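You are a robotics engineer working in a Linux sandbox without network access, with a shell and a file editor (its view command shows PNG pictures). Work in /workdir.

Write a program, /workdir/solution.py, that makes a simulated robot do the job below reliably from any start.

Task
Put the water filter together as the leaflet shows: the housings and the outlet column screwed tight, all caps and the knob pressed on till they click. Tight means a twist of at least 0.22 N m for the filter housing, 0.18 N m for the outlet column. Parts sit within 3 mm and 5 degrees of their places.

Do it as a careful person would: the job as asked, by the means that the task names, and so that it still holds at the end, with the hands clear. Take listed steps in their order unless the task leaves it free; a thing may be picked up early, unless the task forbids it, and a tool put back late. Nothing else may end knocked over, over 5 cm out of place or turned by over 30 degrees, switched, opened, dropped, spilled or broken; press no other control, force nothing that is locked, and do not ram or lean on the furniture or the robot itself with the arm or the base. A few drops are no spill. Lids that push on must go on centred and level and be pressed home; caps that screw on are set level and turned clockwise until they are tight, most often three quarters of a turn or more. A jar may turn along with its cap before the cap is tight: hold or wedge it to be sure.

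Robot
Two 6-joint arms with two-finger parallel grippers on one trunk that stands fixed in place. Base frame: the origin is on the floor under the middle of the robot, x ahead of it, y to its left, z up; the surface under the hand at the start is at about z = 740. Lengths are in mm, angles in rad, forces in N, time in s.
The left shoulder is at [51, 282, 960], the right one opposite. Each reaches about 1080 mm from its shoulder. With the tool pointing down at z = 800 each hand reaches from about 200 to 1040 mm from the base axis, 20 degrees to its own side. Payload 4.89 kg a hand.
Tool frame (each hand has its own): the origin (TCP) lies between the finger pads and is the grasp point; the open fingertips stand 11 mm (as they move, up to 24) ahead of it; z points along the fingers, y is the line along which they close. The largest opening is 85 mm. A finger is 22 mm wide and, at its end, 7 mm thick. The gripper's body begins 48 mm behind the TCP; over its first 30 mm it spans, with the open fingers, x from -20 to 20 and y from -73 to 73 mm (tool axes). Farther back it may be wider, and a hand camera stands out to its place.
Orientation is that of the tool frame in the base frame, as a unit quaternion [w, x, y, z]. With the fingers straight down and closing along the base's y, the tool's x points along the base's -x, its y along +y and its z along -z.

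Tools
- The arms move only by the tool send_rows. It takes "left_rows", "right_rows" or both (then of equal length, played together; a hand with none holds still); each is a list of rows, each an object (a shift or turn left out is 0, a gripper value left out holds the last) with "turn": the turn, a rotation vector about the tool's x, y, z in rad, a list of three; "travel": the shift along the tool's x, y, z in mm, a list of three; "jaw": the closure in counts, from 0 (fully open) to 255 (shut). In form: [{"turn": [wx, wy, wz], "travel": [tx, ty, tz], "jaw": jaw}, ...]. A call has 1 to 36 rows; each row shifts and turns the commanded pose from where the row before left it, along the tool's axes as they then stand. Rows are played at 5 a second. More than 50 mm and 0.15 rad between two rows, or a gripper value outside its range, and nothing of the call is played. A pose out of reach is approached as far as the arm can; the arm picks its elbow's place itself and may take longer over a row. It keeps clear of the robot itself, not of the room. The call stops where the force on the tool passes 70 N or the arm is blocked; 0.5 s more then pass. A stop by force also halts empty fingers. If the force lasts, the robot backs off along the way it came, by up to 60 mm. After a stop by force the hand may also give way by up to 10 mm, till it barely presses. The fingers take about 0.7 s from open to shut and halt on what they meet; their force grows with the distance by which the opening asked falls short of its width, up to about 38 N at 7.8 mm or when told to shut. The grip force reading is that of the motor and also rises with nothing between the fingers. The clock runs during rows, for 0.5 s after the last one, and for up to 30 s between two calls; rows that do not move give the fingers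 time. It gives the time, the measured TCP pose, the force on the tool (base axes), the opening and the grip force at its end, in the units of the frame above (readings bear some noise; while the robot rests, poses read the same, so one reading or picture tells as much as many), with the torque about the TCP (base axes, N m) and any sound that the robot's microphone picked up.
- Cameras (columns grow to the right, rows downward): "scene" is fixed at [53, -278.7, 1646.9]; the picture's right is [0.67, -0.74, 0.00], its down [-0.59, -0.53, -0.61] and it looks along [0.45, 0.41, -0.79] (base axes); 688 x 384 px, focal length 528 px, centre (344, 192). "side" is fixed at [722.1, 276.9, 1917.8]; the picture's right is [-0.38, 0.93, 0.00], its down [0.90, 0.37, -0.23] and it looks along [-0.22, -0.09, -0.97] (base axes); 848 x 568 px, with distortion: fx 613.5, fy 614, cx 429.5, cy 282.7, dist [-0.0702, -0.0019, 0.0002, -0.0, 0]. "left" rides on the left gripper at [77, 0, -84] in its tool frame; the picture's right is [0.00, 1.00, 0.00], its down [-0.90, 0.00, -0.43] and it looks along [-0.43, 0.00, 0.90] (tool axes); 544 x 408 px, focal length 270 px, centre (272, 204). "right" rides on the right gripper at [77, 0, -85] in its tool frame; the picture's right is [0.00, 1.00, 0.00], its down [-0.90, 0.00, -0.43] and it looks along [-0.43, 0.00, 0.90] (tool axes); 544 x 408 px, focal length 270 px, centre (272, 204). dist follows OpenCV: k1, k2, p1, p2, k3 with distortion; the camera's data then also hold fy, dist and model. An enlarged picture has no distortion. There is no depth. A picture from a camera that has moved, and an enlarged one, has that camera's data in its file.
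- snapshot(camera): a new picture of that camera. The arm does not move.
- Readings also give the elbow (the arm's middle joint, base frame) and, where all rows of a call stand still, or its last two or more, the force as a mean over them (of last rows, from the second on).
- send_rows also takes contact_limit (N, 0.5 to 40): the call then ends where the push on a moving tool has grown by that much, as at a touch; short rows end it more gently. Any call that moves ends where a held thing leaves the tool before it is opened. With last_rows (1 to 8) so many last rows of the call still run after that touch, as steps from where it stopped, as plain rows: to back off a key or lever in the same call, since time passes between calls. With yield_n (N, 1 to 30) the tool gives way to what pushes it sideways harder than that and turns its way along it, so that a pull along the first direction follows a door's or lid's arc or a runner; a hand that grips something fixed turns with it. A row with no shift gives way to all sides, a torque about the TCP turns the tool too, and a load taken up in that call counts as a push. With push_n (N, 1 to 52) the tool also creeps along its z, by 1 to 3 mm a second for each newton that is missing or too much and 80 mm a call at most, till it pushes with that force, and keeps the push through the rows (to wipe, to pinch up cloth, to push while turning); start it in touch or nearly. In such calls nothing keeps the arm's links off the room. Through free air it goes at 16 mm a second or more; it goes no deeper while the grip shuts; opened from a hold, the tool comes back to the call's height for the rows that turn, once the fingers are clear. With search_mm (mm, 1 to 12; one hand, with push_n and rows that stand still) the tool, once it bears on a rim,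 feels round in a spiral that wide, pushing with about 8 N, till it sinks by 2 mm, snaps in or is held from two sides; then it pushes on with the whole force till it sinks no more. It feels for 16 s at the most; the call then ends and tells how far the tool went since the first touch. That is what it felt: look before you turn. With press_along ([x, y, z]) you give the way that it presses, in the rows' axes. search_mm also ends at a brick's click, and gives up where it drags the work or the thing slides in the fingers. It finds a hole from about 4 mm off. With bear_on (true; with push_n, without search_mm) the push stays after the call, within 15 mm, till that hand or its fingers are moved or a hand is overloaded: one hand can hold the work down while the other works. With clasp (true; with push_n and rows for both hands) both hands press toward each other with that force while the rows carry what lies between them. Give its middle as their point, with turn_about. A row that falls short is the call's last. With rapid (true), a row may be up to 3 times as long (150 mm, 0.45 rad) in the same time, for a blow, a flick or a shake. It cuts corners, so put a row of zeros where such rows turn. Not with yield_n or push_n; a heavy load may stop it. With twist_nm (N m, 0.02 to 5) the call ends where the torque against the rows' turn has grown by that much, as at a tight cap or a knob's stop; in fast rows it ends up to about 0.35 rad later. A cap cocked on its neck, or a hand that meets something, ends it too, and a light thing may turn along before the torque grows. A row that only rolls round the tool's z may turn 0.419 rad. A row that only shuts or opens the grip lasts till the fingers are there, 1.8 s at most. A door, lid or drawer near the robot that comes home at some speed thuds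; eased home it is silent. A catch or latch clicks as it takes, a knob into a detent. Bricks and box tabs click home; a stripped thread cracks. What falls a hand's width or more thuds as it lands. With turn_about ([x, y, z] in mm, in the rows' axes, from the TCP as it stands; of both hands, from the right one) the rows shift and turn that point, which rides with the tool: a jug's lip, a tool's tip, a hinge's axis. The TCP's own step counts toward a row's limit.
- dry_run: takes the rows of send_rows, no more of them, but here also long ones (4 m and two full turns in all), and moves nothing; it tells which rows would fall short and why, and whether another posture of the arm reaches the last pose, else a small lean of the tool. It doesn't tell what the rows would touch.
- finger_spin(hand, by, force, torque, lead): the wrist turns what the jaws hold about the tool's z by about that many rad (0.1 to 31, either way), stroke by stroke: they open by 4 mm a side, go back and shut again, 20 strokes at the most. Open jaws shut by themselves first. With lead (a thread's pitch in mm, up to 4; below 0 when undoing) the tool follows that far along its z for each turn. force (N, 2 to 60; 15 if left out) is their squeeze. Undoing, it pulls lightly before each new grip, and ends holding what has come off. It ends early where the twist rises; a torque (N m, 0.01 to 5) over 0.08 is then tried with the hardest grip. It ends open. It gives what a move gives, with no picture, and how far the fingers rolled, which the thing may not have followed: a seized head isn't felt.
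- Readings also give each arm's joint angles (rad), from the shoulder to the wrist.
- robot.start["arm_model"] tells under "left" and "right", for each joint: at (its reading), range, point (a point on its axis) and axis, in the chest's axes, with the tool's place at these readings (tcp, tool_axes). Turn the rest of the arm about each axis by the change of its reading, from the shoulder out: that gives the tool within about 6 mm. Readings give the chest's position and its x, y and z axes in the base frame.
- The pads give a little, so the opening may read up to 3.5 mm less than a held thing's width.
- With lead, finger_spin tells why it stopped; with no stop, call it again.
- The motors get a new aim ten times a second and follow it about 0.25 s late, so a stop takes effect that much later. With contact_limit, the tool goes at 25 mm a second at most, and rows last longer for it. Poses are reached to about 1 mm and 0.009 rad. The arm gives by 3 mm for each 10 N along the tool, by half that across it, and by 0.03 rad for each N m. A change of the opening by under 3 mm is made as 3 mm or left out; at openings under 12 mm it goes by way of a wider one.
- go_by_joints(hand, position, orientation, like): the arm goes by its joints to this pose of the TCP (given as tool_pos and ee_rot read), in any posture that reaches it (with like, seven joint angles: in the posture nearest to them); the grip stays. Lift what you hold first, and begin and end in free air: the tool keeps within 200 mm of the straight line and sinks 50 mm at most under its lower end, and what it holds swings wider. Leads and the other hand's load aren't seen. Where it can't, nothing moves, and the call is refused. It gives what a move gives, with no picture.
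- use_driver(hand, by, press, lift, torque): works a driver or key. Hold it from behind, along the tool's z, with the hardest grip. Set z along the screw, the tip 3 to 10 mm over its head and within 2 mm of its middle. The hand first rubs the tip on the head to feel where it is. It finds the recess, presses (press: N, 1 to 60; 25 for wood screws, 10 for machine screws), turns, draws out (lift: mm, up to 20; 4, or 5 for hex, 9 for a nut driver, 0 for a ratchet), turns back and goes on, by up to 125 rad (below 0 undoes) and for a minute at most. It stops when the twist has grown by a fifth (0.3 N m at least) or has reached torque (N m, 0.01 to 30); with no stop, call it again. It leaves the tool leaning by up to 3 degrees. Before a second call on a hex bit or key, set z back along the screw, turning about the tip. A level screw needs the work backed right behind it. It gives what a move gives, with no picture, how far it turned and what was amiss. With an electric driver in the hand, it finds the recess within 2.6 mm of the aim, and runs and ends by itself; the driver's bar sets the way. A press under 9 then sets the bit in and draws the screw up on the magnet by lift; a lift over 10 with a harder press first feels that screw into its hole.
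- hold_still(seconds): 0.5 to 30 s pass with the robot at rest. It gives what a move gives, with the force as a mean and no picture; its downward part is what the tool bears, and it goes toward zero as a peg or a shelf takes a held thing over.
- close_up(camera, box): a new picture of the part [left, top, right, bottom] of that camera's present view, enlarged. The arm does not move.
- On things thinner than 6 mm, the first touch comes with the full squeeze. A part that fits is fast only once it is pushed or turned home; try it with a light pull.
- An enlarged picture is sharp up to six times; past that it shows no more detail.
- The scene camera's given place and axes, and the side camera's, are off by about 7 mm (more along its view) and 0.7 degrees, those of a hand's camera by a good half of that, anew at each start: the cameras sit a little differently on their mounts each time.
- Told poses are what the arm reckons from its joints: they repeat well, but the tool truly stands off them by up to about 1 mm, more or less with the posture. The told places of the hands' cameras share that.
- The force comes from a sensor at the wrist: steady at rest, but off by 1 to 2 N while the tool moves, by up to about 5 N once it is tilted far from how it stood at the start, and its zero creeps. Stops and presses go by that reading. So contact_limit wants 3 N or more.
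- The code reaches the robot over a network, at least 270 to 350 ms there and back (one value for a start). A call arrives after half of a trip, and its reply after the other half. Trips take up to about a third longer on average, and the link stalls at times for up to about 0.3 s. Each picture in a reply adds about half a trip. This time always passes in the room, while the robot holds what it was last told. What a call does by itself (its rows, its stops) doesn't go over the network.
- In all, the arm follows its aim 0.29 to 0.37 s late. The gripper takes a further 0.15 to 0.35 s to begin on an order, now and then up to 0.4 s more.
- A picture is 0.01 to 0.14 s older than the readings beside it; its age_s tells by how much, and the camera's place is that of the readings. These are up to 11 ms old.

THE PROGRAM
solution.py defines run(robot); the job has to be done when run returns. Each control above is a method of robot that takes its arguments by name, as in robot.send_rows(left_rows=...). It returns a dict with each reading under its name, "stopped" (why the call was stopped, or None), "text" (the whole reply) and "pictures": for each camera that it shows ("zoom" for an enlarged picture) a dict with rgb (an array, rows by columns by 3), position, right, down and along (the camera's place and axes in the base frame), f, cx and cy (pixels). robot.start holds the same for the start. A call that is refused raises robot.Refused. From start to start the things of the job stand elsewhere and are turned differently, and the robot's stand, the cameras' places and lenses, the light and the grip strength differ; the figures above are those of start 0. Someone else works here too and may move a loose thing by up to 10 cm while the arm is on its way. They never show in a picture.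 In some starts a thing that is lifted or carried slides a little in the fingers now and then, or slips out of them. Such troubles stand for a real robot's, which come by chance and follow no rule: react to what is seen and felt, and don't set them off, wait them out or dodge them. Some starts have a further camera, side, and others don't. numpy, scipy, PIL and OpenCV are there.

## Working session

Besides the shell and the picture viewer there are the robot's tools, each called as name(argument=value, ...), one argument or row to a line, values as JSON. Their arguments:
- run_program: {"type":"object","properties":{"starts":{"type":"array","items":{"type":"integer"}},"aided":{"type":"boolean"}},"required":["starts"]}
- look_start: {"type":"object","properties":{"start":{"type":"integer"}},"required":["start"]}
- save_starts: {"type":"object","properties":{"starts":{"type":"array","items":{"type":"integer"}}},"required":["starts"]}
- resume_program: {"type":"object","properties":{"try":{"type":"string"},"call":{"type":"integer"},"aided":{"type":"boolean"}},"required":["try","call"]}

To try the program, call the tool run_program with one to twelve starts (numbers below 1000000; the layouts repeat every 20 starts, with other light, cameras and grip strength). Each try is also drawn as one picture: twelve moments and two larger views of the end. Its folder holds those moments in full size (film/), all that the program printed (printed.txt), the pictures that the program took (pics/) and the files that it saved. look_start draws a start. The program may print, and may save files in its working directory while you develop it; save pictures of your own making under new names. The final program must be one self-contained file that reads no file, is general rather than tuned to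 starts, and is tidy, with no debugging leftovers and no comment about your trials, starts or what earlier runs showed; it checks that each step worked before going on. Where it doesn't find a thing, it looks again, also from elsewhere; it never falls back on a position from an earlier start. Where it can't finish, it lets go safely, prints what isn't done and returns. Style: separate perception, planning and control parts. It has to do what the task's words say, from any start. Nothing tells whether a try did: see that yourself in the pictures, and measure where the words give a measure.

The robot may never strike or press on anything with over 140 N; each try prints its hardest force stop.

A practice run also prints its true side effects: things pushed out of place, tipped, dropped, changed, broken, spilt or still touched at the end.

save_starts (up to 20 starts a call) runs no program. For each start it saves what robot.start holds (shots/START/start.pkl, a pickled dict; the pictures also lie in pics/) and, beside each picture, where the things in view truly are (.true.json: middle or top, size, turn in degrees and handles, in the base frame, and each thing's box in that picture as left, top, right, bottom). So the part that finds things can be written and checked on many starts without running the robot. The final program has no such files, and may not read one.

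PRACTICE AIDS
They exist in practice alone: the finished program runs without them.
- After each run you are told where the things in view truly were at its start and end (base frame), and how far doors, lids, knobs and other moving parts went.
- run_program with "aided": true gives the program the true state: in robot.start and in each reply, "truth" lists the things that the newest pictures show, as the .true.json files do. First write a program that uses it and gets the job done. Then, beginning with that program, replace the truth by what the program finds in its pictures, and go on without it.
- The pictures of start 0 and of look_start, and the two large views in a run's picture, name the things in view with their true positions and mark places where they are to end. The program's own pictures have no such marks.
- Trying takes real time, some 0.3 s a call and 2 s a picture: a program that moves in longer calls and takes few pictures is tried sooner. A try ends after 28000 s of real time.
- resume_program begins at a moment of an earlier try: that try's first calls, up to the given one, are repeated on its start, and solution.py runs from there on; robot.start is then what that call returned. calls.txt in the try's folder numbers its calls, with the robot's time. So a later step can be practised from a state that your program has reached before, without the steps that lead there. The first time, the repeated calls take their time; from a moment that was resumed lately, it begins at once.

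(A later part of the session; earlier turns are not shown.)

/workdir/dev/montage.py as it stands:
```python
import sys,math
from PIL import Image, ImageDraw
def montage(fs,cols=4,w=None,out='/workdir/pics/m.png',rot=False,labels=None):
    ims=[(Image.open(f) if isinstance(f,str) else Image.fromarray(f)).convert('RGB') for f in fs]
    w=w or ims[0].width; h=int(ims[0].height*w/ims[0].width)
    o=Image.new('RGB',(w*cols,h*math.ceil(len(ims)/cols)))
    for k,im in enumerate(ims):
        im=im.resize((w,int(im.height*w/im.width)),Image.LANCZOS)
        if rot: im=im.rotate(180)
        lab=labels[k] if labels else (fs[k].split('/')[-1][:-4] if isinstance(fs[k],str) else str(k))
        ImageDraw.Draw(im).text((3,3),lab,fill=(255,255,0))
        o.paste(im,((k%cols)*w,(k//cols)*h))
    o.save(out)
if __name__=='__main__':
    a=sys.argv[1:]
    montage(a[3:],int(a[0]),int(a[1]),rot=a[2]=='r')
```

run_program(
  starts=[1,3,4,5,6,7,8,9,10],
)

```text
start 1: the program ran to its end; ended at 844 s after 378 calls; force stops 0; side effects: none; picture: runs/024_start1/film.png
truly, at the start (base frame, mm): filter base middle [582.0, 200.0, 764.0], turned -86.0 degrees; housing seal middle [440.0, 261.0, 758.0], turned -103.0 degrees; riser pipe middle [526.0, -22.0, 798.0], turned -100.0 degrees; sediment cartridge middle [324.0, 415.0, 776.0], turned -108.0 degrees; housing seal middle [420.0, 175.0, 758.0], turned -103.0 degrees; riser pipe middle [571.0, -29.0, 798.0], turned -100.0 degrees; carbon cartridge middle [662.0, 631.0, 776.0], turned 62.0 degrees; housing seal middle [400.0, 90.0, 758.0], turned -103.0 degrees; riser pipe middle [615.0, -36.0, 798.0], turned -100.0 degrees; resin cartridge middle [470.0, 656.0, 776.0], turned -80.0 degrees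; outlet washer middle [384.0, 24.0, 758.0], turned -103.0 degrees; filter spout middle [526.0, -95.0, 760.0], turned -86.0 degrees; retainer cap middle [648.0, -226.0, 748.0], turned 49.0 degrees; filter housing middle [539.0, 482.0, 769.0], turned 102.0 degrees; retainer cap middle [764.0, -119.0, 748.0], turned 106.0 degrees; filter housing middle [422.0, 430.0, 769.0], turned 13.0 degrees
truly, at the end (base frame, mm): filter base middle [581.0, 199.0, 764.0], turned -86.0 degrees; housing seal middle [575.0, 299.0, 774.0], turned -104.0 degrees; riser pipe middle [586.0, 127.0, 824.0], turned -84.0 degrees; sediment cartridge middle [576.0, 298.0, 825.0], turned -138.0 degrees; housing seal middle [586.0, 127.0, 774.0], turned -104.0 degrees; riser pipe middle [575.0, 299.0, 824.0], turned -69.0 degrees; carbon cartridge middle [581.0, 213.0, 825.0], turned 107.0 degrees; housing seal middle [581.0, 213.0, 774.0], turned -74.0 degrees; riser pipe middle [581.0, 213.0, 824.0], turned -84.0 degrees; resin cartridge middle [586.0, 127.0, 825.0], turned -140.0 degrees; outlet washer middle [384.0, 25.0, 758.0], turned -103.0 degrees; filter spout middle [526.0, -95.0, 760.0], turned -86.0 degrees; retainer cap middle [581.0, 213.0, 870.0], turned 50.0 degrees; filter housing middle [594.0, 444.0, 768.0], turned 22.0 degrees; retainer cap middle [575.0, 299.0, 870.0], turned 137.0 degrees; filter housing middle [575.0, 299.0, 834.0], turned -175.0 degrees
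Trying again: the left arm was held up: stopped in row 1 (left hand): the held thing left the tool; the commanded pose is now the measured one.
Trying again: the left arm was held up: stopped in row 1 (left hand): the held thing left the tool; the commanded pose is now the measured one.
Trying again: the left arm was held up: stopped in row 5 (left hand): the held thing left the tool; the commanded pose is now the measured one.
Trying again: the housing is not where it was.
Stopped: DEV: too many setbacks. Not fitted: housing, housing, outlet washer, outlet column, spout, knob.
calls 378 clock 844.3 real 1546

start 3: the program ran to its end; ended at 258 s after 134 calls; force stops 0; side effects: none; picture: runs/024_start3/film.png
truly, at the start (base frame, mm): filter base middle [600.0, 159.0, 764.0], turned -83.0 degrees; housing seal middle [421.0, 337.0, 758.0], turned -80.0 degrees; riser pipe middle [527.0, -69.0, 798.0], turned -103.0 degrees; sediment cartridge middle [335.0, 109.0, 776.0], turned 39.0 degrees; housing seal middle [437.0, 251.0, 758.0], turned -80.0 degrees; riser pipe middle [571.0, -79.0, 798.0], turned -103.0 degrees; carbon cartridge middle [569.0, 451.0, 776.0], turned 149.0 degrees; housing seal middle [452.0, 164.0, 758.0], turned -80.0 degrees; riser pipe middle [614.0, -89.0, 798.0], turned -103.0 degrees; resin cartridge middle [439.0, 592.0, 776.0], turned -26.0 degrees; outlet washer middle [464.0, 98.0, 758.0], turned -80.0 degrees; filter spout middle [401.0, -21.0, 760.0], turned 58.0 degrees; retainer cap middle [488.0, -163.0, 748.0], turned -48.0 degrees; filter housing middle [450.0, 476.0, 769.0], turned -174.0 degrees; retainer cap middle [429.0, -121.0, 748.0], turned -107.0 degrees; filter housing middle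 [632.0, 601.0, 769.0], turned -34.0 degrees
truly, at the end (base frame, mm): filter base middle [600.0, 159.0, 764.0], turned -83.0 degrees; housing seal middle [421.0, 337.0, 758.0], turned -80.0 degrees; riser pipe middle [527.0, -69.0, 798.0], turned -103.0 degrees; sediment cartridge middle [335.0, 109.0, 776.0], turned 39.0 degrees; housing seal middle [598.0, 173.0, 774.0], turned -94.0 degrees; riser pipe middle [571.0, -79.0, 798.0], turned -103.0 degrees; carbon cartridge middle [569.0, 451.0, 776.0], turned 149.0 degrees; housing seal middle [588.0, 258.0, 774.0], turned -62.0 degrees; riser pipe middle [614.0, -89.0, 798.0], turned -103.0 degrees; resin cartridge middle [439.0, 592.0, 776.0], turned -26.0 degrees; outlet washer middle [464.0, 98.0, 758.0], turned -80.0 degrees; filter spout middle [401.0, -21.0, 760.0], turned 58.0 degrees; retainer cap middle [488.0, -163.0, 748.0], turned -48.0 degrees; filter housing middle [450.0, 476.0, 769.0], turned -174.0 degrees; retainer cap middle [429.0, -121.0, 748.0], turned -107.0 degrees; filter housing middle [632.0, 601.0, 769.0], turned -34.0 degrees
Trying again: the left arm was held up: stopped in row 1 (left hand): the held thing left the tool; the commanded pose is now the measured one.
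Trying again: the left arm was held up: stopped in row 1 (left hand): the held thing left the tool; the commanded pose is now the measured one.
Trying again: the left arm was held up: stopped in row 1 (left hand): the held thing left the tool; the commanded pose is now the measured one.
Trying again: the left arm was held up: stopped in row 1 (left hand): the held thing left the tool; the commanded pose is now the measured one.
Stopped: DEV: too many setbacks. Not fitted: seal, seal, riser pipe, riser pipe, riser pipe, sediment cartridge, carbon cartridge, resin cartridge, retainer cap, retainer cap, retainer cap, housing, housing, housing, outlet washer, outlet column, spout, knob.
calls 134 clock 257.4 real 412

start 4: the program ran to its end; ended at 356 s after 199 calls; force stops 0; side effects: none; picture: runs/024_start4/film.png
truly, at the start (base frame, mm): filter base middle [493.0, 197.0, 764.0], turned -89.0 degrees; housing seal middle [300.0, 339.0, 758.0], turned -89.0 degrees; riser pipe middle [437.0, -30.0, 798.0], turned -90.0 degrees; sediment cartridge middle [219.0, 355.0, 776.0], turned 19.0 degrees; housing seal middle [302.0, 251.0, 758.0], turned -89.0 degrees; riser pipe middle [482.0, -30.0, 798.0], turned -90.0 degrees; carbon cartridge middle [281.0, 561.0, 776.0], turned -177.0 degrees; housing seal middle [304.0, 163.0, 758.0], turned -89.0 degrees; riser pipe middle [527.0, -30.0, 798.0], turned -90.0 degrees; resin cartridge middle [210.0, 281.0, 776.0], turned -179.0 degrees; outlet washer middle [306.0, 97.0, 758.0], turned -89.0 degrees; filter spout middle [377.0, -88.0, 760.0], turned -94.0 degrees; retainer cap middle [470.0, -179.0, 748.0], turned 14.0 degrees; filter housing middle [455.0, 644.0, 769.0], turned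 -104.0 degrees; retainer cap middle [388.0, -175.0, 748.0], turned -105.0 degrees; filter housing middle [330.0, 488.0, 769.0], turned 175.0 degrees
truly, at the end (base frame, mm): filter base middle [493.0, 196.0, 764.0], turned -89.0 degrees; housing seal middle [493.0, 125.0, 774.0], turned -26.0 degrees; riser pipe middle [493.0, 125.0, 824.0], turned -74.0 degrees; sediment cartridge middle [219.0, 355.0, 776.0], turned 19.0 degrees; housing seal middle [492.0, 296.0, 774.0], turned -88.0 degrees; riser pipe middle [492.0, 211.0, 824.0], turned -75.0 degrees; carbon cartridge middle [281.0, 561.0, 776.0], turned -177.0 degrees; housing seal middle [492.0, 211.0, 774.0], turned -75.0 degrees; riser pipe middle [491.0, 296.0, 824.0], turned -54.0 degrees; resin cartridge middle [210.0, 281.0, 776.0], turned -179.0 degrees; outlet washer middle [306.0, 97.0, 758.0], turned -89.0 degrees; filter spout middle [377.0, -88.0, 760.0], turned -94.0 degrees; retainer cap middle [470.0, -179.0, 748.0], turned 14.0 degrees; filter housing middle [455.0, 644.0, 769.0], turned -104.0 degrees; retainer cap middle [388.0, -175.0, 748.0], turned -105.0 degrees; filter housing middle [330.0, 488.0, 769.0], turned 175.0 degrees
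Trying again: the right arm was held up: it fell short.
Trying again: the right arm was held up: it fell short.
Trying again: the right arm was held up: it fell short.
Trying again: the right arm was held up: it fell short.
Stopped: DEV: too many setbacks. Not fitted: sediment cartridge, carbon cartridge, resin cartridge, retainer cap, retainer cap, retainer cap, housing, housing, housing, outlet washer, outlet column, spout, knob.
calls 199 clock 355.4 real 565

start 5: the program ran to its end; ended at 294 s after 162 calls; force stops 0; side effects: none; picture: runs/024_start5/film.png
truly, at the start (base frame, mm): filter base middle [517.0, 57.0, 764.0], turned -95.0 degrees; housing seal middle [376.0, 205.0, 758.0], turned -89.0 degrees; riser pipe middle [467.0, -214.0, 798.0], turned -86.0 degrees; sediment cartridge middle [296.0, 225.0, 776.0], turned 124.0 degrees; housing seal middle [377.0, 117.0, 758.0], turned -89.0 degrees; riser pipe middle [512.0, -210.0, 798.0], turned -86.0 degrees; carbon cartridge middle [420.0, 435.0, 776.0], turned -33.0 degrees; housing seal middle [378.0, 29.0, 758.0], turned -89.0 degrees; riser pipe middle [557.0, -207.0, 798.0], turned -86.0 degrees; resin cartridge middle [605.0, 339.0, 776.0], turned 21.0 degrees; outlet washer middle [379.0, -38.0, 758.0], turned -89.0 degrees; filter spout middle [342.0, -180.0, 760.0], turned -169.0 degrees; retainer cap middle [345.0, -295.0, 748.0], turned -64.0 degrees; filter housing middle [459.0, 323.0, 769.0], turned 10.0 degrees; retainer cap middle [467.0, -336.0, 748.0], turned -167.0 degrees; filter housing middle [520.0, 472.0, 769.0], turned 110.0 degrees
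truly, at the end (base frame, mm): filter base middle [517.0, 57.0, 764.0], turned -94.0 degrees; housing seal middle [512.0, -15.0, 774.0], turned -106.0 degrees; riser pipe middle [467.0, -214.0, 798.0], turned -86.0 degrees; sediment cartridge middle [296.0, 225.0, 776.0], turned 124.0 degrees; housing seal middle [518.0, 71.0, 774.0], turned -88.0 degrees; riser pipe middle [512.0, -210.0, 798.0], turned -86.0 degrees; carbon cartridge middle [420.0, 435.0, 776.0], turned -33.0 degrees; housing seal middle [525.0, 157.0, 774.0], turned -72.0 degrees; riser pipe middle [557.0, -207.0, 798.0], turned -86.0 degrees; resin cartridge middle [605.0, 339.0, 776.0], turned 21.0 degrees; outlet washer middle [379.0, -37.0, 758.0], turned -89.0 degrees; filter spout middle [342.0, -180.0, 760.0], turned -169.0 degrees; retainer cap middle [345.0, -295.0, 748.0], turned -64.0 degrees; filter housing middle [459.0, 323.0, 769.0], turned 10.0 degrees; retainer cap middle [467.0, -336.0, 748.0], turned -167.0 degrees; filter housing middle [520.0, 472.0, 769.0], turned 110.0 degrees
Trying again: the left arm was held up: stopped in row 2 (left hand): the held thing left the tool; the commanded pose is now the measured one.
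Trying again: the left arm was held up: stopped in row 1 (left hand): the held thing left the tool; the commanded pose is now the measured one.
Trying again: the left arm was held up: stopped in row 1 (left hand): the held thing left the tool; the commanded pose is now the measured one.
Trying again: the left arm was held up: stopped in row 1 (left hand): the held thing left the tool; the commanded pose is now the measured one.
Stopped: DEV: too many setbacks. Not fitted: seal, riser pipe, riser pipe, riser pipe, sediment cartridge, carbon cartridge, resin cartridge, retainer cap, retainer cap, retainer cap, housing, housing, housing, outlet washer, outlet column, spout, knob.
calls 162 clock 294.1 real 452

start 6: the program ran to its end; ended at 444 s after 244 calls; force stops 0; side effects: none; picture: runs/024_start6/film.png
truly, at the start (base frame, mm): filter base middle [516.0, 246.0, 764.0], turned -90.0 degrees; housing seal middle [412.0, 369.0, 758.0], turned -89.0 degrees; riser pipe middle [463.0, -40.0, 798.0], turned -60.0 degrees; sediment cartridge middle [485.0, 624.0, 776.0], turned 175.0 degrees; housing seal middle [413.0, 281.0, 758.0], turned -89.0 degrees; riser pipe middle [502.0, -18.0, 798.0], turned -60.0 degrees; carbon cartridge middle [381.0, 483.0, 776.0], turned 165.0 degrees; housing seal middle [414.0, 193.0, 758.0], turned -89.0 degrees; riser pipe middle [542.0, 5.0, 798.0], turned -60.0 degrees; resin cartridge middle [455.0, 485.0, 776.0], turned -94.0 degrees; outlet washer middle [415.0, 126.0, 758.0], turned -89.0 degrees; filter spout middle [362.0, -148.0, 760.0], turned 172.0 degrees; retainer cap middle [341.0, 73.0, 748.0], turned 28.0 degrees; filter housing middle [377.0, 622.0, 769.0], turned -69.0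 degrees; retainer cap middle [453.0, -148.0, 748.0], turned -80.0 degrees; filter housing middle [322.0, 382.0, 769.0], turned 85.0 degrees
truly, at the end (base frame, mm): filter base middle [516.0, 246.0, 764.0], turned -90.0 degrees; housing seal middle [516.0, 260.0, 774.0], turned -105.0 degrees; riser pipe middle [614.0, 11.0, 790.0], turned -59.0 degrees; sediment cartridge middle [485.0, 624.0, 776.0], turned 175.0 degrees; housing seal middle [516.0, 175.0, 774.0], turned -99.0 degrees; riser pipe middle [516.0, 260.0, 824.0], turned -46.0 degrees; carbon cartridge middle [381.0, 483.0, 776.0], turned 165.0 degrees; housing seal middle [516.0, 346.0, 774.0], turned -59.0 degrees; riser pipe middle [515.0, 346.0, 824.0], turned -30.0 degrees; resin cartridge middle [455.0, 485.0, 776.0], turned -94.0 degrees; outlet washer middle [415.0, 126.0, 758.0], turned -89.0 degrees; filter spout middle [362.0, -148.0, 760.0], turned 172.0 degrees; retainer cap middle [341.0, 73.0, 748.0], turned 28.0 degrees; filter housing middle [377.0, 622.0, 769.0], turned -69.0 degrees; retainer cap middle [453.0, -148.0, 748.0], turned -80.0 degrees; filter housing middle [322.0, 382.0, 769.0], turned 85.0 degrees
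Trying again: the left arm was held up: stopped in row 1 (left hand): the held thing left the tool; the commanded pose is now the measured one.
Trying again: the left arm was held up: stopped in row 1 (left hand): the held thing left the tool; the commanded pose is now the measured one.
Trying again: the left arm was held up: stopped in row 1 (left hand): the held thing left the tool; the commanded pose is now the measured one.
Trying again: the left arm was held up: stopped in row 1 (left hand): the held thing left the tool; the commanded pose is now the measured one.
Stopped: DEV: too many setbacks. Not fitted: riser pipe, sediment cartridge, carbon cartridge, resin cartridge, retainer cap, retainer cap, retainer cap, housing, housing, housing, outlet washer, outlet column, spout, knob.
calls 244 clock 443.7 real 723

start 7: the program ran to its end; ended at 224 s after 112 calls; force stops 0; side effects: none; picture: runs/024_start7/film.png
truly, at the start (base frame, mm): filter base middle [450.0, 237.0, 764.0], turned -82.0 degrees; housing seal middle [295.0, 373.0, 758.0], turned -84.0 degrees; riser pipe middle [444.0, -2.0, 798.0], turned -82.0 degrees; sediment cartridge middle [637.0, 508.0, 776.0], turned 21.0 degrees; housing seal middle [303.0, 285.0, 758.0], turned -84.0 degrees; riser pipe middle [489.0, 4.0, 798.0], turned -82.0 degrees; carbon cartridge middle [194.0, 273.0, 776.0], turned -28.0 degrees; housing seal middle [312.0, 198.0, 758.0], turned -84.0 degrees; riser pipe middle [534.0, 10.0, 798.0], turned -82.0 degrees; resin cartridge middle [329.0, 486.0, 776.0], turned -10.0 degrees; outlet washer middle [319.0, 131.0, 758.0], turned -84.0 degrees; filter spout middle [450.0, -170.0, 760.0], turned 74.0 degrees; retainer cap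 middle [286.0, 59.0, 748.0], turned -103.0 degrees; filter housing middle [484.0, 495.0, 769.0], turned -148.0 degrees; retainer cap middle [334.0, -130.0, 748.0], turned 114.0 degrees; filter housing middle [292.0, 570.0, 769.0], turned 165.0 degrees
truly, at the end (base frame, mm): filter base middle [450.0, 237.0, 764.0], turned -82.0 degrees; housing seal middle [295.0, 373.0, 758.0], turned -84.0 degrees; riser pipe middle [444.0, -2.0, 798.0], turned -82.0 degrees; sediment cartridge middle [637.0, 508.0, 776.0], turned 21.0 degrees; housing seal middle [306.0, 285.0, 758.0], turned -78.0 degrees; riser pipe middle [489.0, 4.0, 798.0], turned -82.0 degrees; carbon cartridge middle [194.0, 273.0, 776.0], turned -28.0 degrees; housing seal middle [436.0, 336.0, 774.0], turned -69.0 degrees; riser pipe middle [534.0, 10.0, 798.0], turned -82.0 degrees; resin cartridge middle [329.0, 486.0, 776.0], turned -10.0 degrees; outlet washer middle [319.0, 131.0, 758.0], turned -84.0 degrees; filter spout middle [450.0, -170.0, 760.0], turned 74.0 degrees; retainer cap middle [286.0, 59.0, 748.0], turned -103.0 degrees; filter housing middle [484.0, 495.0, 769.0], turned -148.0 degrees; retainer cap middle [334.0, -130.0, 748.0], turned 114.0 degrees; filter housing middle [292.0, 570.0, 769.0], turned 165.0 degrees
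Trying again: the left arm was held up: stopped in row 1 (left hand): the held thing left the tool; the commanded pose is now the measured one.
Trying again: the left arm was held up: stopped in row 3 (left hand): the held thing left the tool; the commanded pose is now the measured one.
Trying again: the right arm was held up: it fell short.
Trying again: the right arm was held up: it fell short.
Stopped: DEV: too many setbacks. Not fitted: seal, seal, riser pipe, riser pipe, riser pipe, sediment cartridge, carbon cartridge, resin cartridge, retainer cap, retainer cap, retainer cap, housing, housing, housing, outlet washer, outlet column, spout, knob.
calls 112 clock 224.2 real 354

start 8: the program ran to its end; ended at 219 s after 115 calls; force stops 0; side effects: none; picture: runs/024_start8/film.png
truly, at the start (base frame, mm): filter base middle [553.0, 139.0, 764.0], turned -91.0 degrees; housing seal middle [319.0, 240.0, 758.0], turned -87.0 degrees; riser pipe middle [413.0, -158.0, 798.0], turned -63.0 degrees; sediment cartridge middle [589.0, 459.0, 776.0], turned -162.0 degrees; housing seal middle [323.0, 152.0, 758.0], turned -87.0 degrees; riser pipe middle [453.0, -137.0, 798.0], turned -63.0 degrees; carbon cartridge middle [712.0, 435.0, 776.0], turned 101.0 degrees; housing seal middle [328.0, 64.0, 758.0], turned -87.0 degrees; riser pipe middle [493.0, -116.0, 798.0], turned -63.0 degrees; resin cartridge middle [425.0, 180.0, 776.0], turned -1.0 degrees; outlet washer middle [331.0, -2.0, 758.0], turned -87.0 degrees; filter spout middle [698.0, -187.0, 760.0], turned -60.0 degrees; retainer cap middle [332.0, -218.0, 748.0], turned 9.0 degrees; filter housing middle [347.0, 516.0, 769.0], turned -45.0 degrees; retainer cap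 middle [272.0, -200.0, 748.0], turned -35.0 degrees; filter housing middle [489.0, 399.0, 769.0], turned -108.0 degrees
truly, at the end (base frame, mm): filter base middle [553.0, 139.0, 764.0], turned -91.0 degrees; housing seal middle [555.0, 239.0, 774.0], turned -84.0 degrees; riser pipe middle [413.0, -158.0, 798.0], turned -63.0 degrees; sediment cartridge middle [589.0, 459.0, 776.0], turned -162.0 degrees; housing seal middle [323.0, 152.0, 758.0], turned -87.0 degrees; riser pipe middle [453.0, -137.0, 798.0], turned -63.0 degrees; carbon cartridge middle [712.0, 435.0, 776.0], turned 101.0 degrees; housing seal middle [328.0, 64.0, 758.0], turned -87.0 degrees; riser pipe middle [493.0, -116.0, 798.0], turned -63.0 degrees; resin cartridge middle [425.0, 180.0, 776.0], turned -1.0 degrees; outlet washer middle [331.0, -3.0, 758.0], turned -87.0 degrees; filter spout middle [698.0, -187.0, 760.0], turned -60.0 degrees; retainer cap middle [332.0, -218.0, 748.0], turned 9.0 degrees; filter housing middle [347.0, 516.0, 769.0], turned -45.0 degrees; retainer cap middle [272.0, -200.0, 748.0], turned -35.0 degrees; filter housing middle [489.0, 399.0, 769.0], turned -108.0 degrees
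Trying again: the left arm was held up: stopped in row 1 (left hand): the held thing left the tool; the commanded pose is now the measured one.
Trying again: the left arm was held up: stopped in row 1 (left hand): the held thing left the tool; the commanded pose is now the measured one.
Trying again: the left arm was held up: stopped in row 1 (left hand): the held thing left the tool; the commanded pose is now the measured one.
Trying again: the left arm was held up: stopped in row 1 (left hand): the held thing left the tool; the commanded pose is now the measured one.
Stopped: DEV: too many setbacks. Not fitted: seal, seal, seal, riser pipe, riser pipe, riser pipe, sediment cartridge, carbon cartridge, resin cartridge, retainer cap, retainer cap, retainer cap, housing, housing, housing, outlet washer, outlet column, spout, knob.
calls 115 clock 218.4 real 370

start 9: the program ran to its end; ended at 311 s after 165 calls; force stops 0; side effects: none; picture: runs/024_start9/film.png
truly, at the start (base frame, mm): filter base middle [598.0, 265.0, 764.0], turned -89.0 degrees; housing seal middle [489.0, 432.0, 758.0], turned -91.0 degrees; riser pipe middle [589.0, 35.0, 798.0], turned -89.0 degrees; sediment cartridge middle [483.0, 571.0, 776.0], turned 169.0 degrees; housing seal middle [488.0, 344.0, 758.0], turned -91.0 degrees; riser pipe middle [634.0, 36.0, 798.0], turned -89.0 degrees; carbon cartridge middle [570.0, 500.0, 776.0], turned -136.0 degrees; housing seal middle [487.0, 256.0, 758.0], turned -91.0 degrees; riser pipe middle [679.0, 36.0, 798.0], turned -89.0 degrees; resin cartridge middle [644.0, 536.0, 776.0], turned 135.0 degrees; outlet washer middle [486.0, 190.0, 758.0], turned -91.0 degrees; filter spout middle [703.0, -127.0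, 760.0], turned 106.0 degrees; retainer cap middle [496.0, -156.0, 748.0], turned 144.0 degrees; filter housing middle [383.0, 712.0, 769.0], turned -3.0 degrees; retainer cap middle [372.0, 320.0, 748.0], turned -87.0 degrees; filter housing middle [380.0, 470.0, 769.0], turned 120.0 degrees
truly, at the end (base frame, mm): filter base middle [598.0, 265.0, 764.0], turned -89.0 degrees; housing seal middle [598.0, 279.0, 774.0], turned -123.0 degrees; riser pipe middle [589.0, 35.0, 798.0], turned -89.0 degrees; sediment cartridge middle [483.0, 571.0, 776.0], turned 169.0 degrees; housing seal middle [600.0, 193.0, 774.0], turned -108.0 degrees; riser pipe middle [634.0, 36.0, 798.0], turned -89.0 degrees; carbon cartridge middle [570.0, 500.0, 776.0], turned -136.0 degrees; housing seal middle [596.0, 365.0, 774.0], turned -77.0 degrees; riser pipe middle [679.0, 36.0, 798.0], turned -89.0 degrees; resin cartridge middle [644.0, 536.0, 776.0], turned 135.0 degrees; outlet washer middle [486.0, 189.0, 758.0], turned -91.0 degrees; filter spout middle [703.0, -127.0, 760.0], turned 106.0 degrees; retainer cap middle [496.0, -156.0, 748.0], turned 144.0 degrees; filter housing middle [383.0, 712.0, 769.0], turned -3.0 degrees; retainer cap middle [372.0, 320.0, 748.0], turned -87.0 degrees; filter housing middle [380.0, 470.0, 769.0], turned 120.0 degrees
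Trying again: the inlet cap is not where it was.
Trying again: the left arm was held up: stopped in row 1 (left hand): the held thing left the tool; the commanded pose is now the measured one.
Trying again: the left arm was held up: stopped in row 1 (left hand): the held thing left the tool; the commanded pose is now the measured one.
Trying again: the left arm was held up: stopped in row 2 (left hand): the held thing left the tool; the commanded pose is now the measured one.
Stopped: DEV: too many setbacks. Not fitted: seal, riser pipe, riser pipe, riser pipe, sediment cartridge, carbon cartridge, resin cartridge, retainer cap, retainer cap, retainer cap, housing, housing, housing, outlet washer, outlet column, spout, knob.
calls 165 clock 310.9 real 495

start 10: the program ran to its end; ended at 770 s after 410 calls; force stops 0; side effects: none; picture: runs/024_start10/film.png
truly, at the start (base frame, mm): filter base middle [526.0, 249.0, 764.0], turned -99.0 degrees; housing seal middle [365.0, 305.0, 758.0], turned -93.0 degrees; riser pipe middle [439.0, -27.0, 798.0], turned -93.0 degrees; sediment cartridge middle [641.0, 530.0, 776.0], turned 169.0 degrees; housing seal middle [361.0, 217.0, 758.0], turned -93.0 degrees; riser pipe middle [484.0, -29.0, 798.0], turned -93.0 degrees; carbon cartridge middle [309.0, 396.0, 776.0], turned -169.0 degrees; housing seal middle [356.0, 129.0, 758.0], turned -93.0 degrees; riser pipe middle [529.0, -31.0, 798.0], turned -93.0 degrees; resin cartridge middle [414.0, 693.0, 776.0], turned -72.0 degrees; outlet washer middle [353.0, 63.0, 758.0], turned -93.0 degrees; filter spout middle [477.0, -97.0, 760.0], turned -100.0 degrees; retainer cap middle [334.0, -31.0, 748.0], turned 96.0 degrees; filter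 housing middle [292.0, 565.0, 769.0], turned -86.0 degrees; retainer cap middle [725.0, -114.0, 748.0], turned -101.0 degrees; filter housing middle [469.0, 533.0, 769.0], turned -55.0 degrees
truly, at the end (base frame, mm): filter base middle [527.0, 249.0, 764.0], turned -99.0 degrees; housing seal middle [529.0, 263.0, 774.0], turned -106.0 degrees; riser pipe middle [516.0, 178.0, 824.0], turned -77.0 degrees; sediment cartridge middle [542.0, 349.0, 825.0], turned 153.0 degrees; housing seal middle [540.0, 353.0, 790.0], turned -60.0 degrees; riser pipe middle [529.0, 263.0, 824.0], turned -58.0 degrees; carbon cartridge middle [530.0, 263.0, 825.0], turned 176.0 degrees; housing seal middle [516.0, 178.0, 774.0], turned -95.0 degrees; riser pipe middle [542.0, 348.0, 824.0], turned -48.0 degrees; resin cartridge middle [516.0, 178.0, 825.0], turned -146.0 degrees; outlet washer middle [353.0, 63.0, 758.0], turned -93.0 degrees; filter spout middle [477.0, -97.0, 760.0], turned -100.0 degrees; retainer cap middle [542.0, 348.0, 870.0], turned 159.0 degrees; filter housing middle [292.0, 565.0, 769.0], turned -86.0 degrees; retainer cap middle [516.0, 178.0, 870.0], turned -71.0 degrees; filter housing middle [399.0, 466.0, 797.0], turned -116.0 degrees
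Trying again: the left arm was held up: stopped in row 2 (left hand): the held thing left the tool; the commanded pose is now the measured one.
Trying again: the left arm was held up: stopped in row 1 (left hand): the held thing left the tool; the commanded pose is now the measured one.
Trying again: the left arm was held up: stopped in row 1 (left hand): the held thing left the tool; the commanded pose is now the measured one.
Trying again: the resin cartridge is not where it was.
Stopped: DEV: too many setbacks. Not fitted: housing, housing, housing, outlet washer, outlet column, spout, knob.
calls 410 clock 769.8 real 1451
```

```bash
cd /workdir; sort -k4 -n -r /tmp/mem.txt | head -3; sed -n '2p;6p;12p;20p' /tmp/mem.txt; for s in 3 8 10; do echo "== $s"; sed -n '/STEP 1 seal/,/STEP 4/p' runs/024_start$s/log.txt | sed 's/stopped in row . (left hand): the held thing left the tool; the commanded pose is now the measured one/LEFT/' | grep -v "PRINT\|STEP\|real" | cut -c1-150; done
```

```text
12:02:07 Mem: 3984 2685 1036 13 486 1298 2.58 19
12:01:47 Mem: 3984 2678 1026 13 504 1306 3.19 19
12:02:47 Mem: 3984 2676 1051 13 480 1307 1.37 19
11:56:27 Mem: 3984 309 3400 13 497 3675 0.51 1
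11:57:47 Mem: 3984 312 3411 13 483 3672 0.13 1
11:59:47 Mem: 3984 1990 1659 13 559 1994 0.64 17
12:02:27 Mem: 3984 2669 1054 13 485 1315 1.91 19
== 3
c69 t140    sight v004 [452.51 163.46 755.88] d [-0.53 -1.14  0.14] dyaw -0.0 sup 0.97 scale 1.006
c73 t148    take True 6.5 23.5
c75 t150    held  v005 d [ 0.21 -0.19 -0.57] turn [ 1.02 -0.76  1.02] sup 0.91 scale 1.003
c76 t150    guide v006 d [ 0.09 -0.22 -0.1 ] alone [0. 0. 0.] sup 0.72 scale 0.998
c84 t162       send_rows {'contact_limit': 7.0} {'stopped': 'touch'} [586.8, 283.8, 813.6] F [0.8, -0.1, 1.6] open 6.5
c84 t162    insert True foot 48.3 rest 47.0
c88 t170       send_rows {'contact_limit': 5.0} {'stopped': 'touch'} [588.0, 257.6, 797.8] F [1.0, 0.2, 2.0] open 52.0
c89 t173       send_rows {'push_n': 12.0} {} [587.9, 257.9, 797.3] F [-1.4, 0.4, 12.7] open 52.8
c90 t174       send_rows {} {'stopped': 'LEFT'} [587.8, 256.8, 799.0] F [0.5, 0.1, -0.1] open 51.1
c92 t179       send_rows {'contact_limit': 5.0} {'stopped': 'touch'} [587.4, 258.2, 798.1] F [1.4, 0.1, 0.7] open 51.1
c93 t182       send_rows {'push_n': 12.0} {} [587.3, 257.9, 797.5] F [-1.7, -0.2, 12.0] open 52.4
c95 t185       send_rows {'contact_limit': 5.0} {'stopped': 'touch'} [587.6, 257.8, 798.0] F [1.5, 0.1, 0.7] open 51.1
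c96 t186    press 0.4 12.0 
c98 t189    sight v007 [436.98 250.01 755.89] d [-0.62 -1.02  0.17] dyaw 0.0 sup 0.97 scale 1.007
c102 t197    take True 6.5 23.4
c104 t200    held  v008 d [-0.24  0.49 -0.05] turn [ 0.29 -0.89  0.3 ] sup 0.86 scale 1.002
c105 t200    guide v009 d [ 0.27 -0.44 -0.06] alone [0. 0. 0.] sup 0.74 scale 0.999
c113 t212       send_rows {'contact_limit': 7.0} {'stopped': 'touch'} [604.6, 196.8, 813.8] F [1.1, -0.2, 0.6] open 6.5
c113 t212    insert True foot 47.5 rest 47.0
c118 t221       send_rows {'contact_limit': 5.0} {'stopped': 'touch'} [598.9, 172.1, 797.8] F [1.3, -0.4, 1.0] open 52.0
c119 t224       send_rows {'push_n': 12.0} {} [598.9, 172.1, 797.5] F [-1.9, 0.5, 12.1] open 52.0
c120 t225       send_rows {} {'stopped': 'LEFT'} [599.5, 172.5, 798.7] F [1.4, 1.4, 0.6] open 47.5
c122 t230       send_rows {'contact_limit': 5.0} {'stopped': 'touch'} [598.0, 171.7, 797.8] F [0.9, 0.3, 0.6] open 51.6
c123 t233       send_rows {'push_n': 12.0} {} [598.3, 172.1, 797.3] F [-2.4, 1.3, 12.2] open 52.8
c124 t234       send_rows {} {'stopped': 'LEFT'} [598.3, 172.2, 798.1] F [0.6, 0.4, 0.4] open 51.6
c126 t239       send_rows {'contact_limit': 5.0} {'stopped': 'touch'} [598.4, 172.2, 797.8] F [0.6, -0.2, 1.2] open 51.6
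c127 t242       send_rows {'push_n': 12.0} {} [598.4, 172.3, 797.3] F [-2.4, 1.2, 11.9] open 52.8
c128 t243       send_rows {} {'stopped': 'LEFT'} [598.4, 172.3, 798.3] F [1.2, 0.4, 0.4] open 51.6
c131 t250       send_rows {'contact_limit': 5.0} {'stopped': 'touch'} [598.9, 171.7, 798.0] F [1.3, 0.1, 0.9] open 51.6
c132 t252       send_rows {'push_n': 12.0} {} [599.0, 171.9, 797.2] F [-1.7, 1.2, 12.0] open 52.8
c133 t254       send_rows {} {'stopped': 'LEFT'} [599.2, 171.8, 798.4] F [1.5, 0.4, -0.1] open 51.6
== 8
c72 t135    sight v004 [319.44 240.87 756.25] d [-0.3  -0.05  0.09] dyaw 0.0 sup 0.93 scale 1.004
c76 t143    take True 6.5 30.4
c78 t146    held  v005 d [-0.27  1.3  -1.63] turn [ 1.36  8.05 -1.41] sup 0.81 scale 1.003
c79 t146    guide v006 d [ 0.01  0.02 -0.06] alone [0. 0. 0.] sup 0.62 scale 0.999
c87 t159       send_rows {'contact_limit': 7.0} {'stopped': 'touch'} [551.7, 264.3, 814.5] F [0.1, 0.5, 1.2] open 6.5
c87 t159    insert True foot 50.3 rest 47.0
c96 t173       send_rows {'contact_limit': 5.0} {'stopped': 'touch'} [555.8, 240.3, 797.4] F [0.6, 0.0, 0.5] open 52.0
c97 t176       send_rows {'push_n': 12.0} {} [556.1, 239.4, 796.8] F [-3.0, 0.5, 11.8] open 52.8
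c98 t178       send_rows {} {'stopped': 'LEFT'} [555.3, 239.8, 797.5] F [-1.3, 0.7, 0.2] open 51.5
c100 t183       send_rows {'contact_limit': 5.0} {'stopped': 'touch'} [555.2, 240.0, 797.5] F [0.0, 0.8, 0.6] open 51.5
c101 t186       send_rows {'push_n': 12.0} {} [555.3, 239.5, 796.8] F [-3.6, 1.1, 12.2] open 52.8
c102 t187       send_rows {} {'stopped': 'LEFT'} [555.2, 239.3, 798.1] F [-0.2, 0.4, -0.5] open 51.2
c104 t192       send_rows {'contact_limit': 5.0} {'stopped': 'touch'} [555.2, 239.6, 797.5] F [0.6, 0.3, 0.3] open 51.2
c105 t195       send_rows {'push_n': 12.0} {} [555.3, 239.2, 797.0] F [-2.9, 0.3, 12.3] open 52.5
c106 t196       send_rows {} {'stopped': 'LEFT'} [555.2, 239.6, 798.1] F [0.0, 0.2, -0.3] open 51.2
c108 t201       send_rows {'contact_limit': 5.0} {'stopped': 'touch'} [555.1, 239.3, 797.1] F [-0.2, 0.5, 0.3] open 51.2
c109 t204       send_rows {'push_n': 12.0} {} [555.1, 239.3, 796.6] F [-4.7, -0.3, 12.5] open 52.5
c110 t206       send_rows {} {'stopped': 'LEFT'} [555.3, 239.4, 798.1] F [-0.4, 0.5, -0.2] open 51.2
c112 t211       send_rows {'contact_limit': 5.0} {'stopped': 'touch'} [555.5, 239.3, 797.3] F [-0.5, 0.6, 1.3] open 51.2
c113 t214       send_rows {'push_n': 12.0} {} [555.5, 239.3, 796.8] F [-4.6, -0.1, 12.5] open 52.5
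c114 t215       send_rows {} {'stopped': 'LEFT'} [555.5, 239.2, 798.3] F [-0.1, 0.7, -0.4] open 51.2
== 10
c73 t138    sight v004 [360.64 217.9  756.11] d [-0.73  0.85  0.1 ] dyaw -0.0 sup 0.93 scale 1.004
c77 t146    take True 6.3 39.0
c79 t148    held  v005 d [0.22 1.32 0.17] turn [ 0.21  1.64 -0.11] sup 0.79 scale 1.002
c80 t148    guide v006 d [-0.07  0.06 -0.12] alone [0. 0. 0.] sup 0.52 scale 0.997
c88 t160       send_rows {'contact_limit': 7.0} {'stopped': 'touch'} [533.7, 371.9, 813.3] F [0.3, -0.4, 0.5] open 6.3
c88 t160    insert True foot 46.9 rest 47.0
c92 t168       send_rows {'contact_limit': 5.0} {'stopped': 'touch'} [541.3, 348.8, 797.6] F [0.1, 0.5, 0.8] open 52.2
c93 t172       send_rows {'push_n': 12.0} {} [541.0, 348.0, 791.7] F [-2.6, -0.3, 13.6] open 56.2
c95 t174       send_rows {'contact_limit': 5.0} {'stopped': 'touch'} [540.9, 348.0, 791.8] F [0.3, -0.2, 0.1] open 56.2
c96 t176       send_rows {} {'stopped': 'LEFT'} [541.1, 348.2, 822.1] F [-0.2, -0.1, -0.4] open 50.0
c98 t180       send_rows {'contact_limit': 5.0} {'stopped': 'touch'} [540.8, 348.2, 798.3] F [0.2, -0.3, 0.6] open 50.0
c99 t183       send_rows {'push_n': 12.0} {} [541.0, 348.8, 797.0] F [-3.0, 0.3, 13.0] open 51.4
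c101 t186       send_rows {'contact_limit': 5.0} {'stopped': 'touch'} [540.9, 348.7, 798.0] F [0.0, -0.1, 0.7] open 50.0
c102 t187    press 0.4 12.0 
c104 t191    sight v007 [365.16 305.22 756.07] d [-0.62  0.17  0.12] dyaw -0.0 sup 0.88 scale 1.005
c108 t198    take True 6.3 39.0
c110 t200    held  v008 d [-0.67  1.36 -0.58] turn [ 0.37 -0.3  -0.18] sup 0.84 scale 1.003
c111 t200    guide v009 d [ 0.62 -0.11 -0.01] alone [0. 0. 0.] sup 0.54 scale 1.000
c115 t208       send_rows {'contact_limit': 7.0} {'stopped': 'touch'} [527.9, 287.9, 813.1] F [0.4, -0.2, 0.8] open 6.3
c115 t208    insert True foot 48.2 rest 47.0
c121 t218       send_rows {'contact_limit': 5.0} {'stopped': 'touch'} [528.4, 263.2, 797.5] F [0.4, 0.5, 1.5] open 52.2
c122 t222       send_rows {'push_n': 12.0} {} [528.9, 262.4, 797.2] F [-2.9, 0.1, 13.8] open 51.4
c123 t223       send_rows {} {'stopped': 'LEFT'} [528.6, 262.4, 798.5] F [0.0, 0.5, -0.5] open 50.7
c125 t228       send_rows {'contact_limit': 5.0} {'stopped': 'touch'} [529.0, 263.4, 797.6] F [1.0, 0.6, 0.7] open 50.7
c126 t231       send_rows {'push_n': 12.0} {} [529.0, 263.1, 797.2] F [-2.1, 1.4, 10.8] open 51.4
c128 t233       send_rows {'contact_limit': 5.0} {'stopped': 'touch'} [529.1, 263.1, 797.6] F [0.1, 0.3, 0.3] open 50.7
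c129 t234    press -0.0 12.0 
c131 t237    sight v010 [356.51 130.28 755.49] d [-0.4   0.67  0.19] dyaw 0.0 sup 0.91 scale 1.008
c135 t245    take True 6.3 39.1
c137 t247    held  v011 d [ 0.42  1.84 -1.1 ] turn [ 0.08 -0.59  0.14] sup 0.87 scale 1.004
c138 t247    guide v012 d [-0.37  0.55 -0.01] alone [0. 0. 0.] sup 0.63 scale 1.000
c146 t259       send_rows {'contact_limit': 7.0} {'stopped': 'touch'} [522.0, 202.3, 813.1] F [0.1, 0.1, 0.3] open 6.3
c146 t259    insert True foot 48.4 rest 47.0
c150 t267       send_rows {'contact_limit': 5.0} {'stopped': 'touch'} [516.1, 178.0, 797.5] F [0.2, 0.1, 0.3] open 52.2
c151 t270       send_rows {'push_n': 12.0} {} [516.2, 177.6, 797.8] F [-2.6, 1.1, 12.1] open 49.2
c152 t271       send_rows {} {'stopped': 'LEFT'} [515.8, 177.7, 799.3] F [0.1, 0.0, -0.3] open 48.1
c154 t276       send_rows {'contact_limit': 5.0} {'stopped': 'touch'} [516.4, 178.3, 797.6] F [0.6, 0.3, 0.8] open 51.1
c155 t279       send_rows {'push_n': 12.0} {} [516.2, 178.0, 797.2] F [-2.9, 1.1, 12.8] open 52.2
c157 t282       send_rows {'contact_limit': 5.0} {'stopped': 'touch'} [515.7, 178.3, 797.5] F [0.5, 0.1, 0.4] open 51.1
c158 t283    press -0.1 12.0 
```

```bash
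cd /workdir && f() { sed 's/stopped in row . (left hand): the held thing left the tool; the commanded pose is now the measured one/LEFT/' | cut -c1-${1:-200}; }; echo 4; grep -A8 "STEP 7" runs/024_start4/log.txt | f 330; tail -12 runs/024_start4/all.txt | head -6| f 400; echo 7; grep -A5 "STEP 2" runs/024_start7/log.txt | f; echo 6;  grep -A28 "STEP 6" runs/024_start6/log.txt | f 150; python3 dev/montage.py 4 400 n runs/024_start8/v005*.jpg runs/024_start10/v015*.jpg runs/024_start9/v001*.jpg runs/024_start10/v024*.jpg
```

```text
4
c192 t336 ==== STEP 7 sediment cartridge real 537 cpu 33 rss 429
c192 t336 sediment cartridge -100.0 right  [218. 355. 809.] 60/0 60.0 -> [491. 296. 857.] 45/0 cost 0.4 real 537
c194 t344       send_rows {} {'right hand out of reach, approached as far as the arm can': 'row 16 (row 16: the arm would meet the other arm; short by 7.0 mm and 0.0 rad)'} [237.9, 180.7, 905.9] F [-0.3, -0.8, 0.6] open 60.4
c194 t344 PRINT Trying again: the right arm was held up: it fell short.
c194 t344 sediment cartridge -100.0 right  [218. 355. 809.] 60/0 60.0 -> [491. 296. 857.] 45/0 cost 0.0 real 548
c195 t346       send_rows {} {'right hand out of reach, approached as far as the arm can': 'row 1 (row 1: the arm would meet the other arm; short by 35.0 mm and 0.035 rad)'} [238.9, 182.7, 905.8] F [0.0, -2.1, 0.7] open 60.4
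c195 t346 PRINT Trying again: the right arm was held up: it fell short.
c195 t346 sediment cartridge -100.0 right  [218. 355. 809.] 60/0 60.0 -> [491. 296. 857.] 45/0 cost 0.0 real 551
c196 t348       send_rows {} {'right hand out of reach, approached as far as the arm can': 'row 1 (row 1: the arm would meet the other arm; short by 36.0 mm and 0.035 rad)'} [238.9, 182.7, 905.8] F [0.3, -1.8, 1.0] open 60.4
c188 t329.2 real 525 send_rows left 1 {} aim [492.76 124.64 891.03] at [492.6, 124.1, 890.7] F [-0.2, -0.8, 0.8] T [0.12, -0.03, 0.0] open 12.0 33.1 {}
c189 t330.3 real 527 send_rows left 1 {} aim [493.05 125.06 891.34] at [492.8, 125.6, 890.7] F [0.1, -0.4, 0.7] T [0.06, 0.02, 0.0] open 12.0 32.9 {}
c190 t333.0 real 532 send_rows left 8 {'contact_limit': 7.0} aim [493.05 125.06 869.34] at [493.7, 124.8, 872.5] F [0.2, -0.3, 1.4] T [0.02, 0.04, -0.01] open 12.0 32.8 {'stopped': 'touch'}
c191 t334.5 real 535 send_rows left 1 {} aim [493.7 124.8 872.5] at [493.0, 125.5, 872.7] F [0.7, -0.3, 1.1] T [0.05, 0.1, 0.0] open 23.6 0.0 {}
c192 t336.0 real 537 send_rows left 3 {} aim [493.7 124.8 920.5] at [493.1, 125.3, 920.9] F [0.0, 0.1, -0.5] T [0.0, 0.0, -0.03] open 23.6 0.1 {}
c193 t339.8 real 542 send_rows left 11 {} aim [ 330.    517.51 1100.  ] at [329.7, 517.7, 1098.4] F [-0.2, 0.3, 0.8] T [-0.02, -0.04, -0.01] open 23.6 0.1 {}
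7
c100 t188 ==== STEP 2 seal real 312 cpu 25 rss 424
c100 t188 seal -14.0 left  [310. 310. 782.] -15/0 20.4 -> [448. 277. 798.] 0/0 cost 1.7 real 314
c102 t192    sight v007 [302.68 284.79 756.28] d [-0.77 -0.01  0.08] dyaw -0.0 sup 0.98 scale 1.003
c106 t200       send_rows {} {'stopped': 'LEFT'} [308.9, 310.6, 818.9] F [-0.6, -0.2, -0.6] open 0.0
c106 t200 PRINT Trying again: the left arm was held up: LEFT.
c107 t202 seal -14.0 right  [276. 391. 782.] 45/0 20.4 -> [429. 269. 798.] 45/0 cost 2.3 real 331
6
c184 t346 ==== STEP 6 riser pipe real 531 cpu 30 rss 423
c184 t346 riser pipe 72.0 left  [463. -41. 847.] -30/0 32.0 -> [515. 173. 872.] -15/0 cost 0.0 real 531
c186 t349    sight v019 [461.89 -40.97 748.59] d [-0.66  0.18  0.06] dyaw -0.0 sup 0.67 scale 1.003
c192 t359    take True 12.0 25.7
c194 t362    held  v020 d [ 0.94 -0.75 -3.79] turn [-0.16 -1.41  0.  ] sup 0.62 scale 1.002
c195 t362    guide v021 d [-0.08  0.12 -0.02] alone [0. 0. 0.] sup 0.70 scale 0.999
c203 t376       send_rows {'contact_limit': 7.0} {'stopped': 'touch'} [518.3, 172.5, 873.2] F [-0.1, 0.2, 0.5] open 12.0
c204 t378       send_rows {'push_n': 14.0} {} [519.2, 172.1, 872.8] F [-2.5, 0.6, 14.9] open 12.0
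c204 t378    insert False foot 38.3 rest 34.0
c207 t382    held  v022 d [ 1.44  0.14 -0.35] turn [0.05 1.21 0.  ] sup 0.61 scale 0.998
c208 t382    guide v023 d [ 0.26 -0.08 -0.  ] alone [0. 0. 0.] sup 0.70 scale 1.000
c216 t394       send_rows {'contact_limit': 7.0} {'stopped': 'touch'} [517.2, 173.5, 886.0] F [-0.5, 0.1, 0.2] open 12.0
c217 t398       send_rows {'push_n': 14.0} {} [518.1, 173.0, 872.8] F [-1.2, -0.4, 13.3] open 12.0
c217 t398    insert False foot 38.6 rest 34.0
c220 t401    held  v024 d [ 1.81 -0.29 -0.01] turn [ 0.21  0.91 -0.  ] sup 0.64 scale 1.003
c221 t401    guide v025 d [-0.2  -0.03 -0.01] alone [0. 0. 0.] sup 0.71 scale 1.000
c225 t409       send_rows {'contact_limit': 7.0} {'stopped': 'touch'} [517.9, 172.7, 885.9] F [-0.2, -0.5, 0.1] open 11.5
c226 t412       send_rows {'push_n': 14.0} {} [518.3, 172.5, 872.7] F [-2.3, 0.1, 12.7] open 11.5
c226 t412    insert False foot 38.5 rest 34.0
c229 t415    held  v026 d [ 0.16 -0.09 -0.87] turn [0.15 0.33 0.  ] sup 0.62 scale 1.007
c230 t415    guide v027 d [0.06 0.34 0.06] alone [0. 0. 0.] sup 0.70 scale 1.002
c233 t423       send_rows {'contact_limit': 7.0} {'stopped': 'touch'} [517.5, 173.0, 873.0] F [-0.3, -1.2, 1.6] open 11.5
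c234 t425       send_rows {'push_n': 14.0} {} [517.7, 172.8, 872.8] F [-0.9, -0.9, 12.7] open 11.5
c234 t425    insert False foot 39.4 rest 34.0
c235 t427 PRINT Trying again: the riser pipe does not go on.
c235 t427 PRINT Stopped: DEV: too many setbacks. Not fitted: riser pipe, sediment cartridge, carbon cartridge, resin cartridge, retainer cap, retainer
c236 t427    held  v028 d [ 0.97 -0.17  0.1 ] turn [-0.03  0.48 -0.  ] sup 0.65 scale 1.000
c238 t430    held  v029 d [ 0.25 -0.06  0.51] turn [-0.04  0.43  0.  ] sup 0.74 scale 0.987
c241 t436       send_rows {'contact_limit': 5.0} {'stopped': 'touch'} [613.2, 10.3, 838.5] F [0.0, -0.4, 1.2] open 11.5
```

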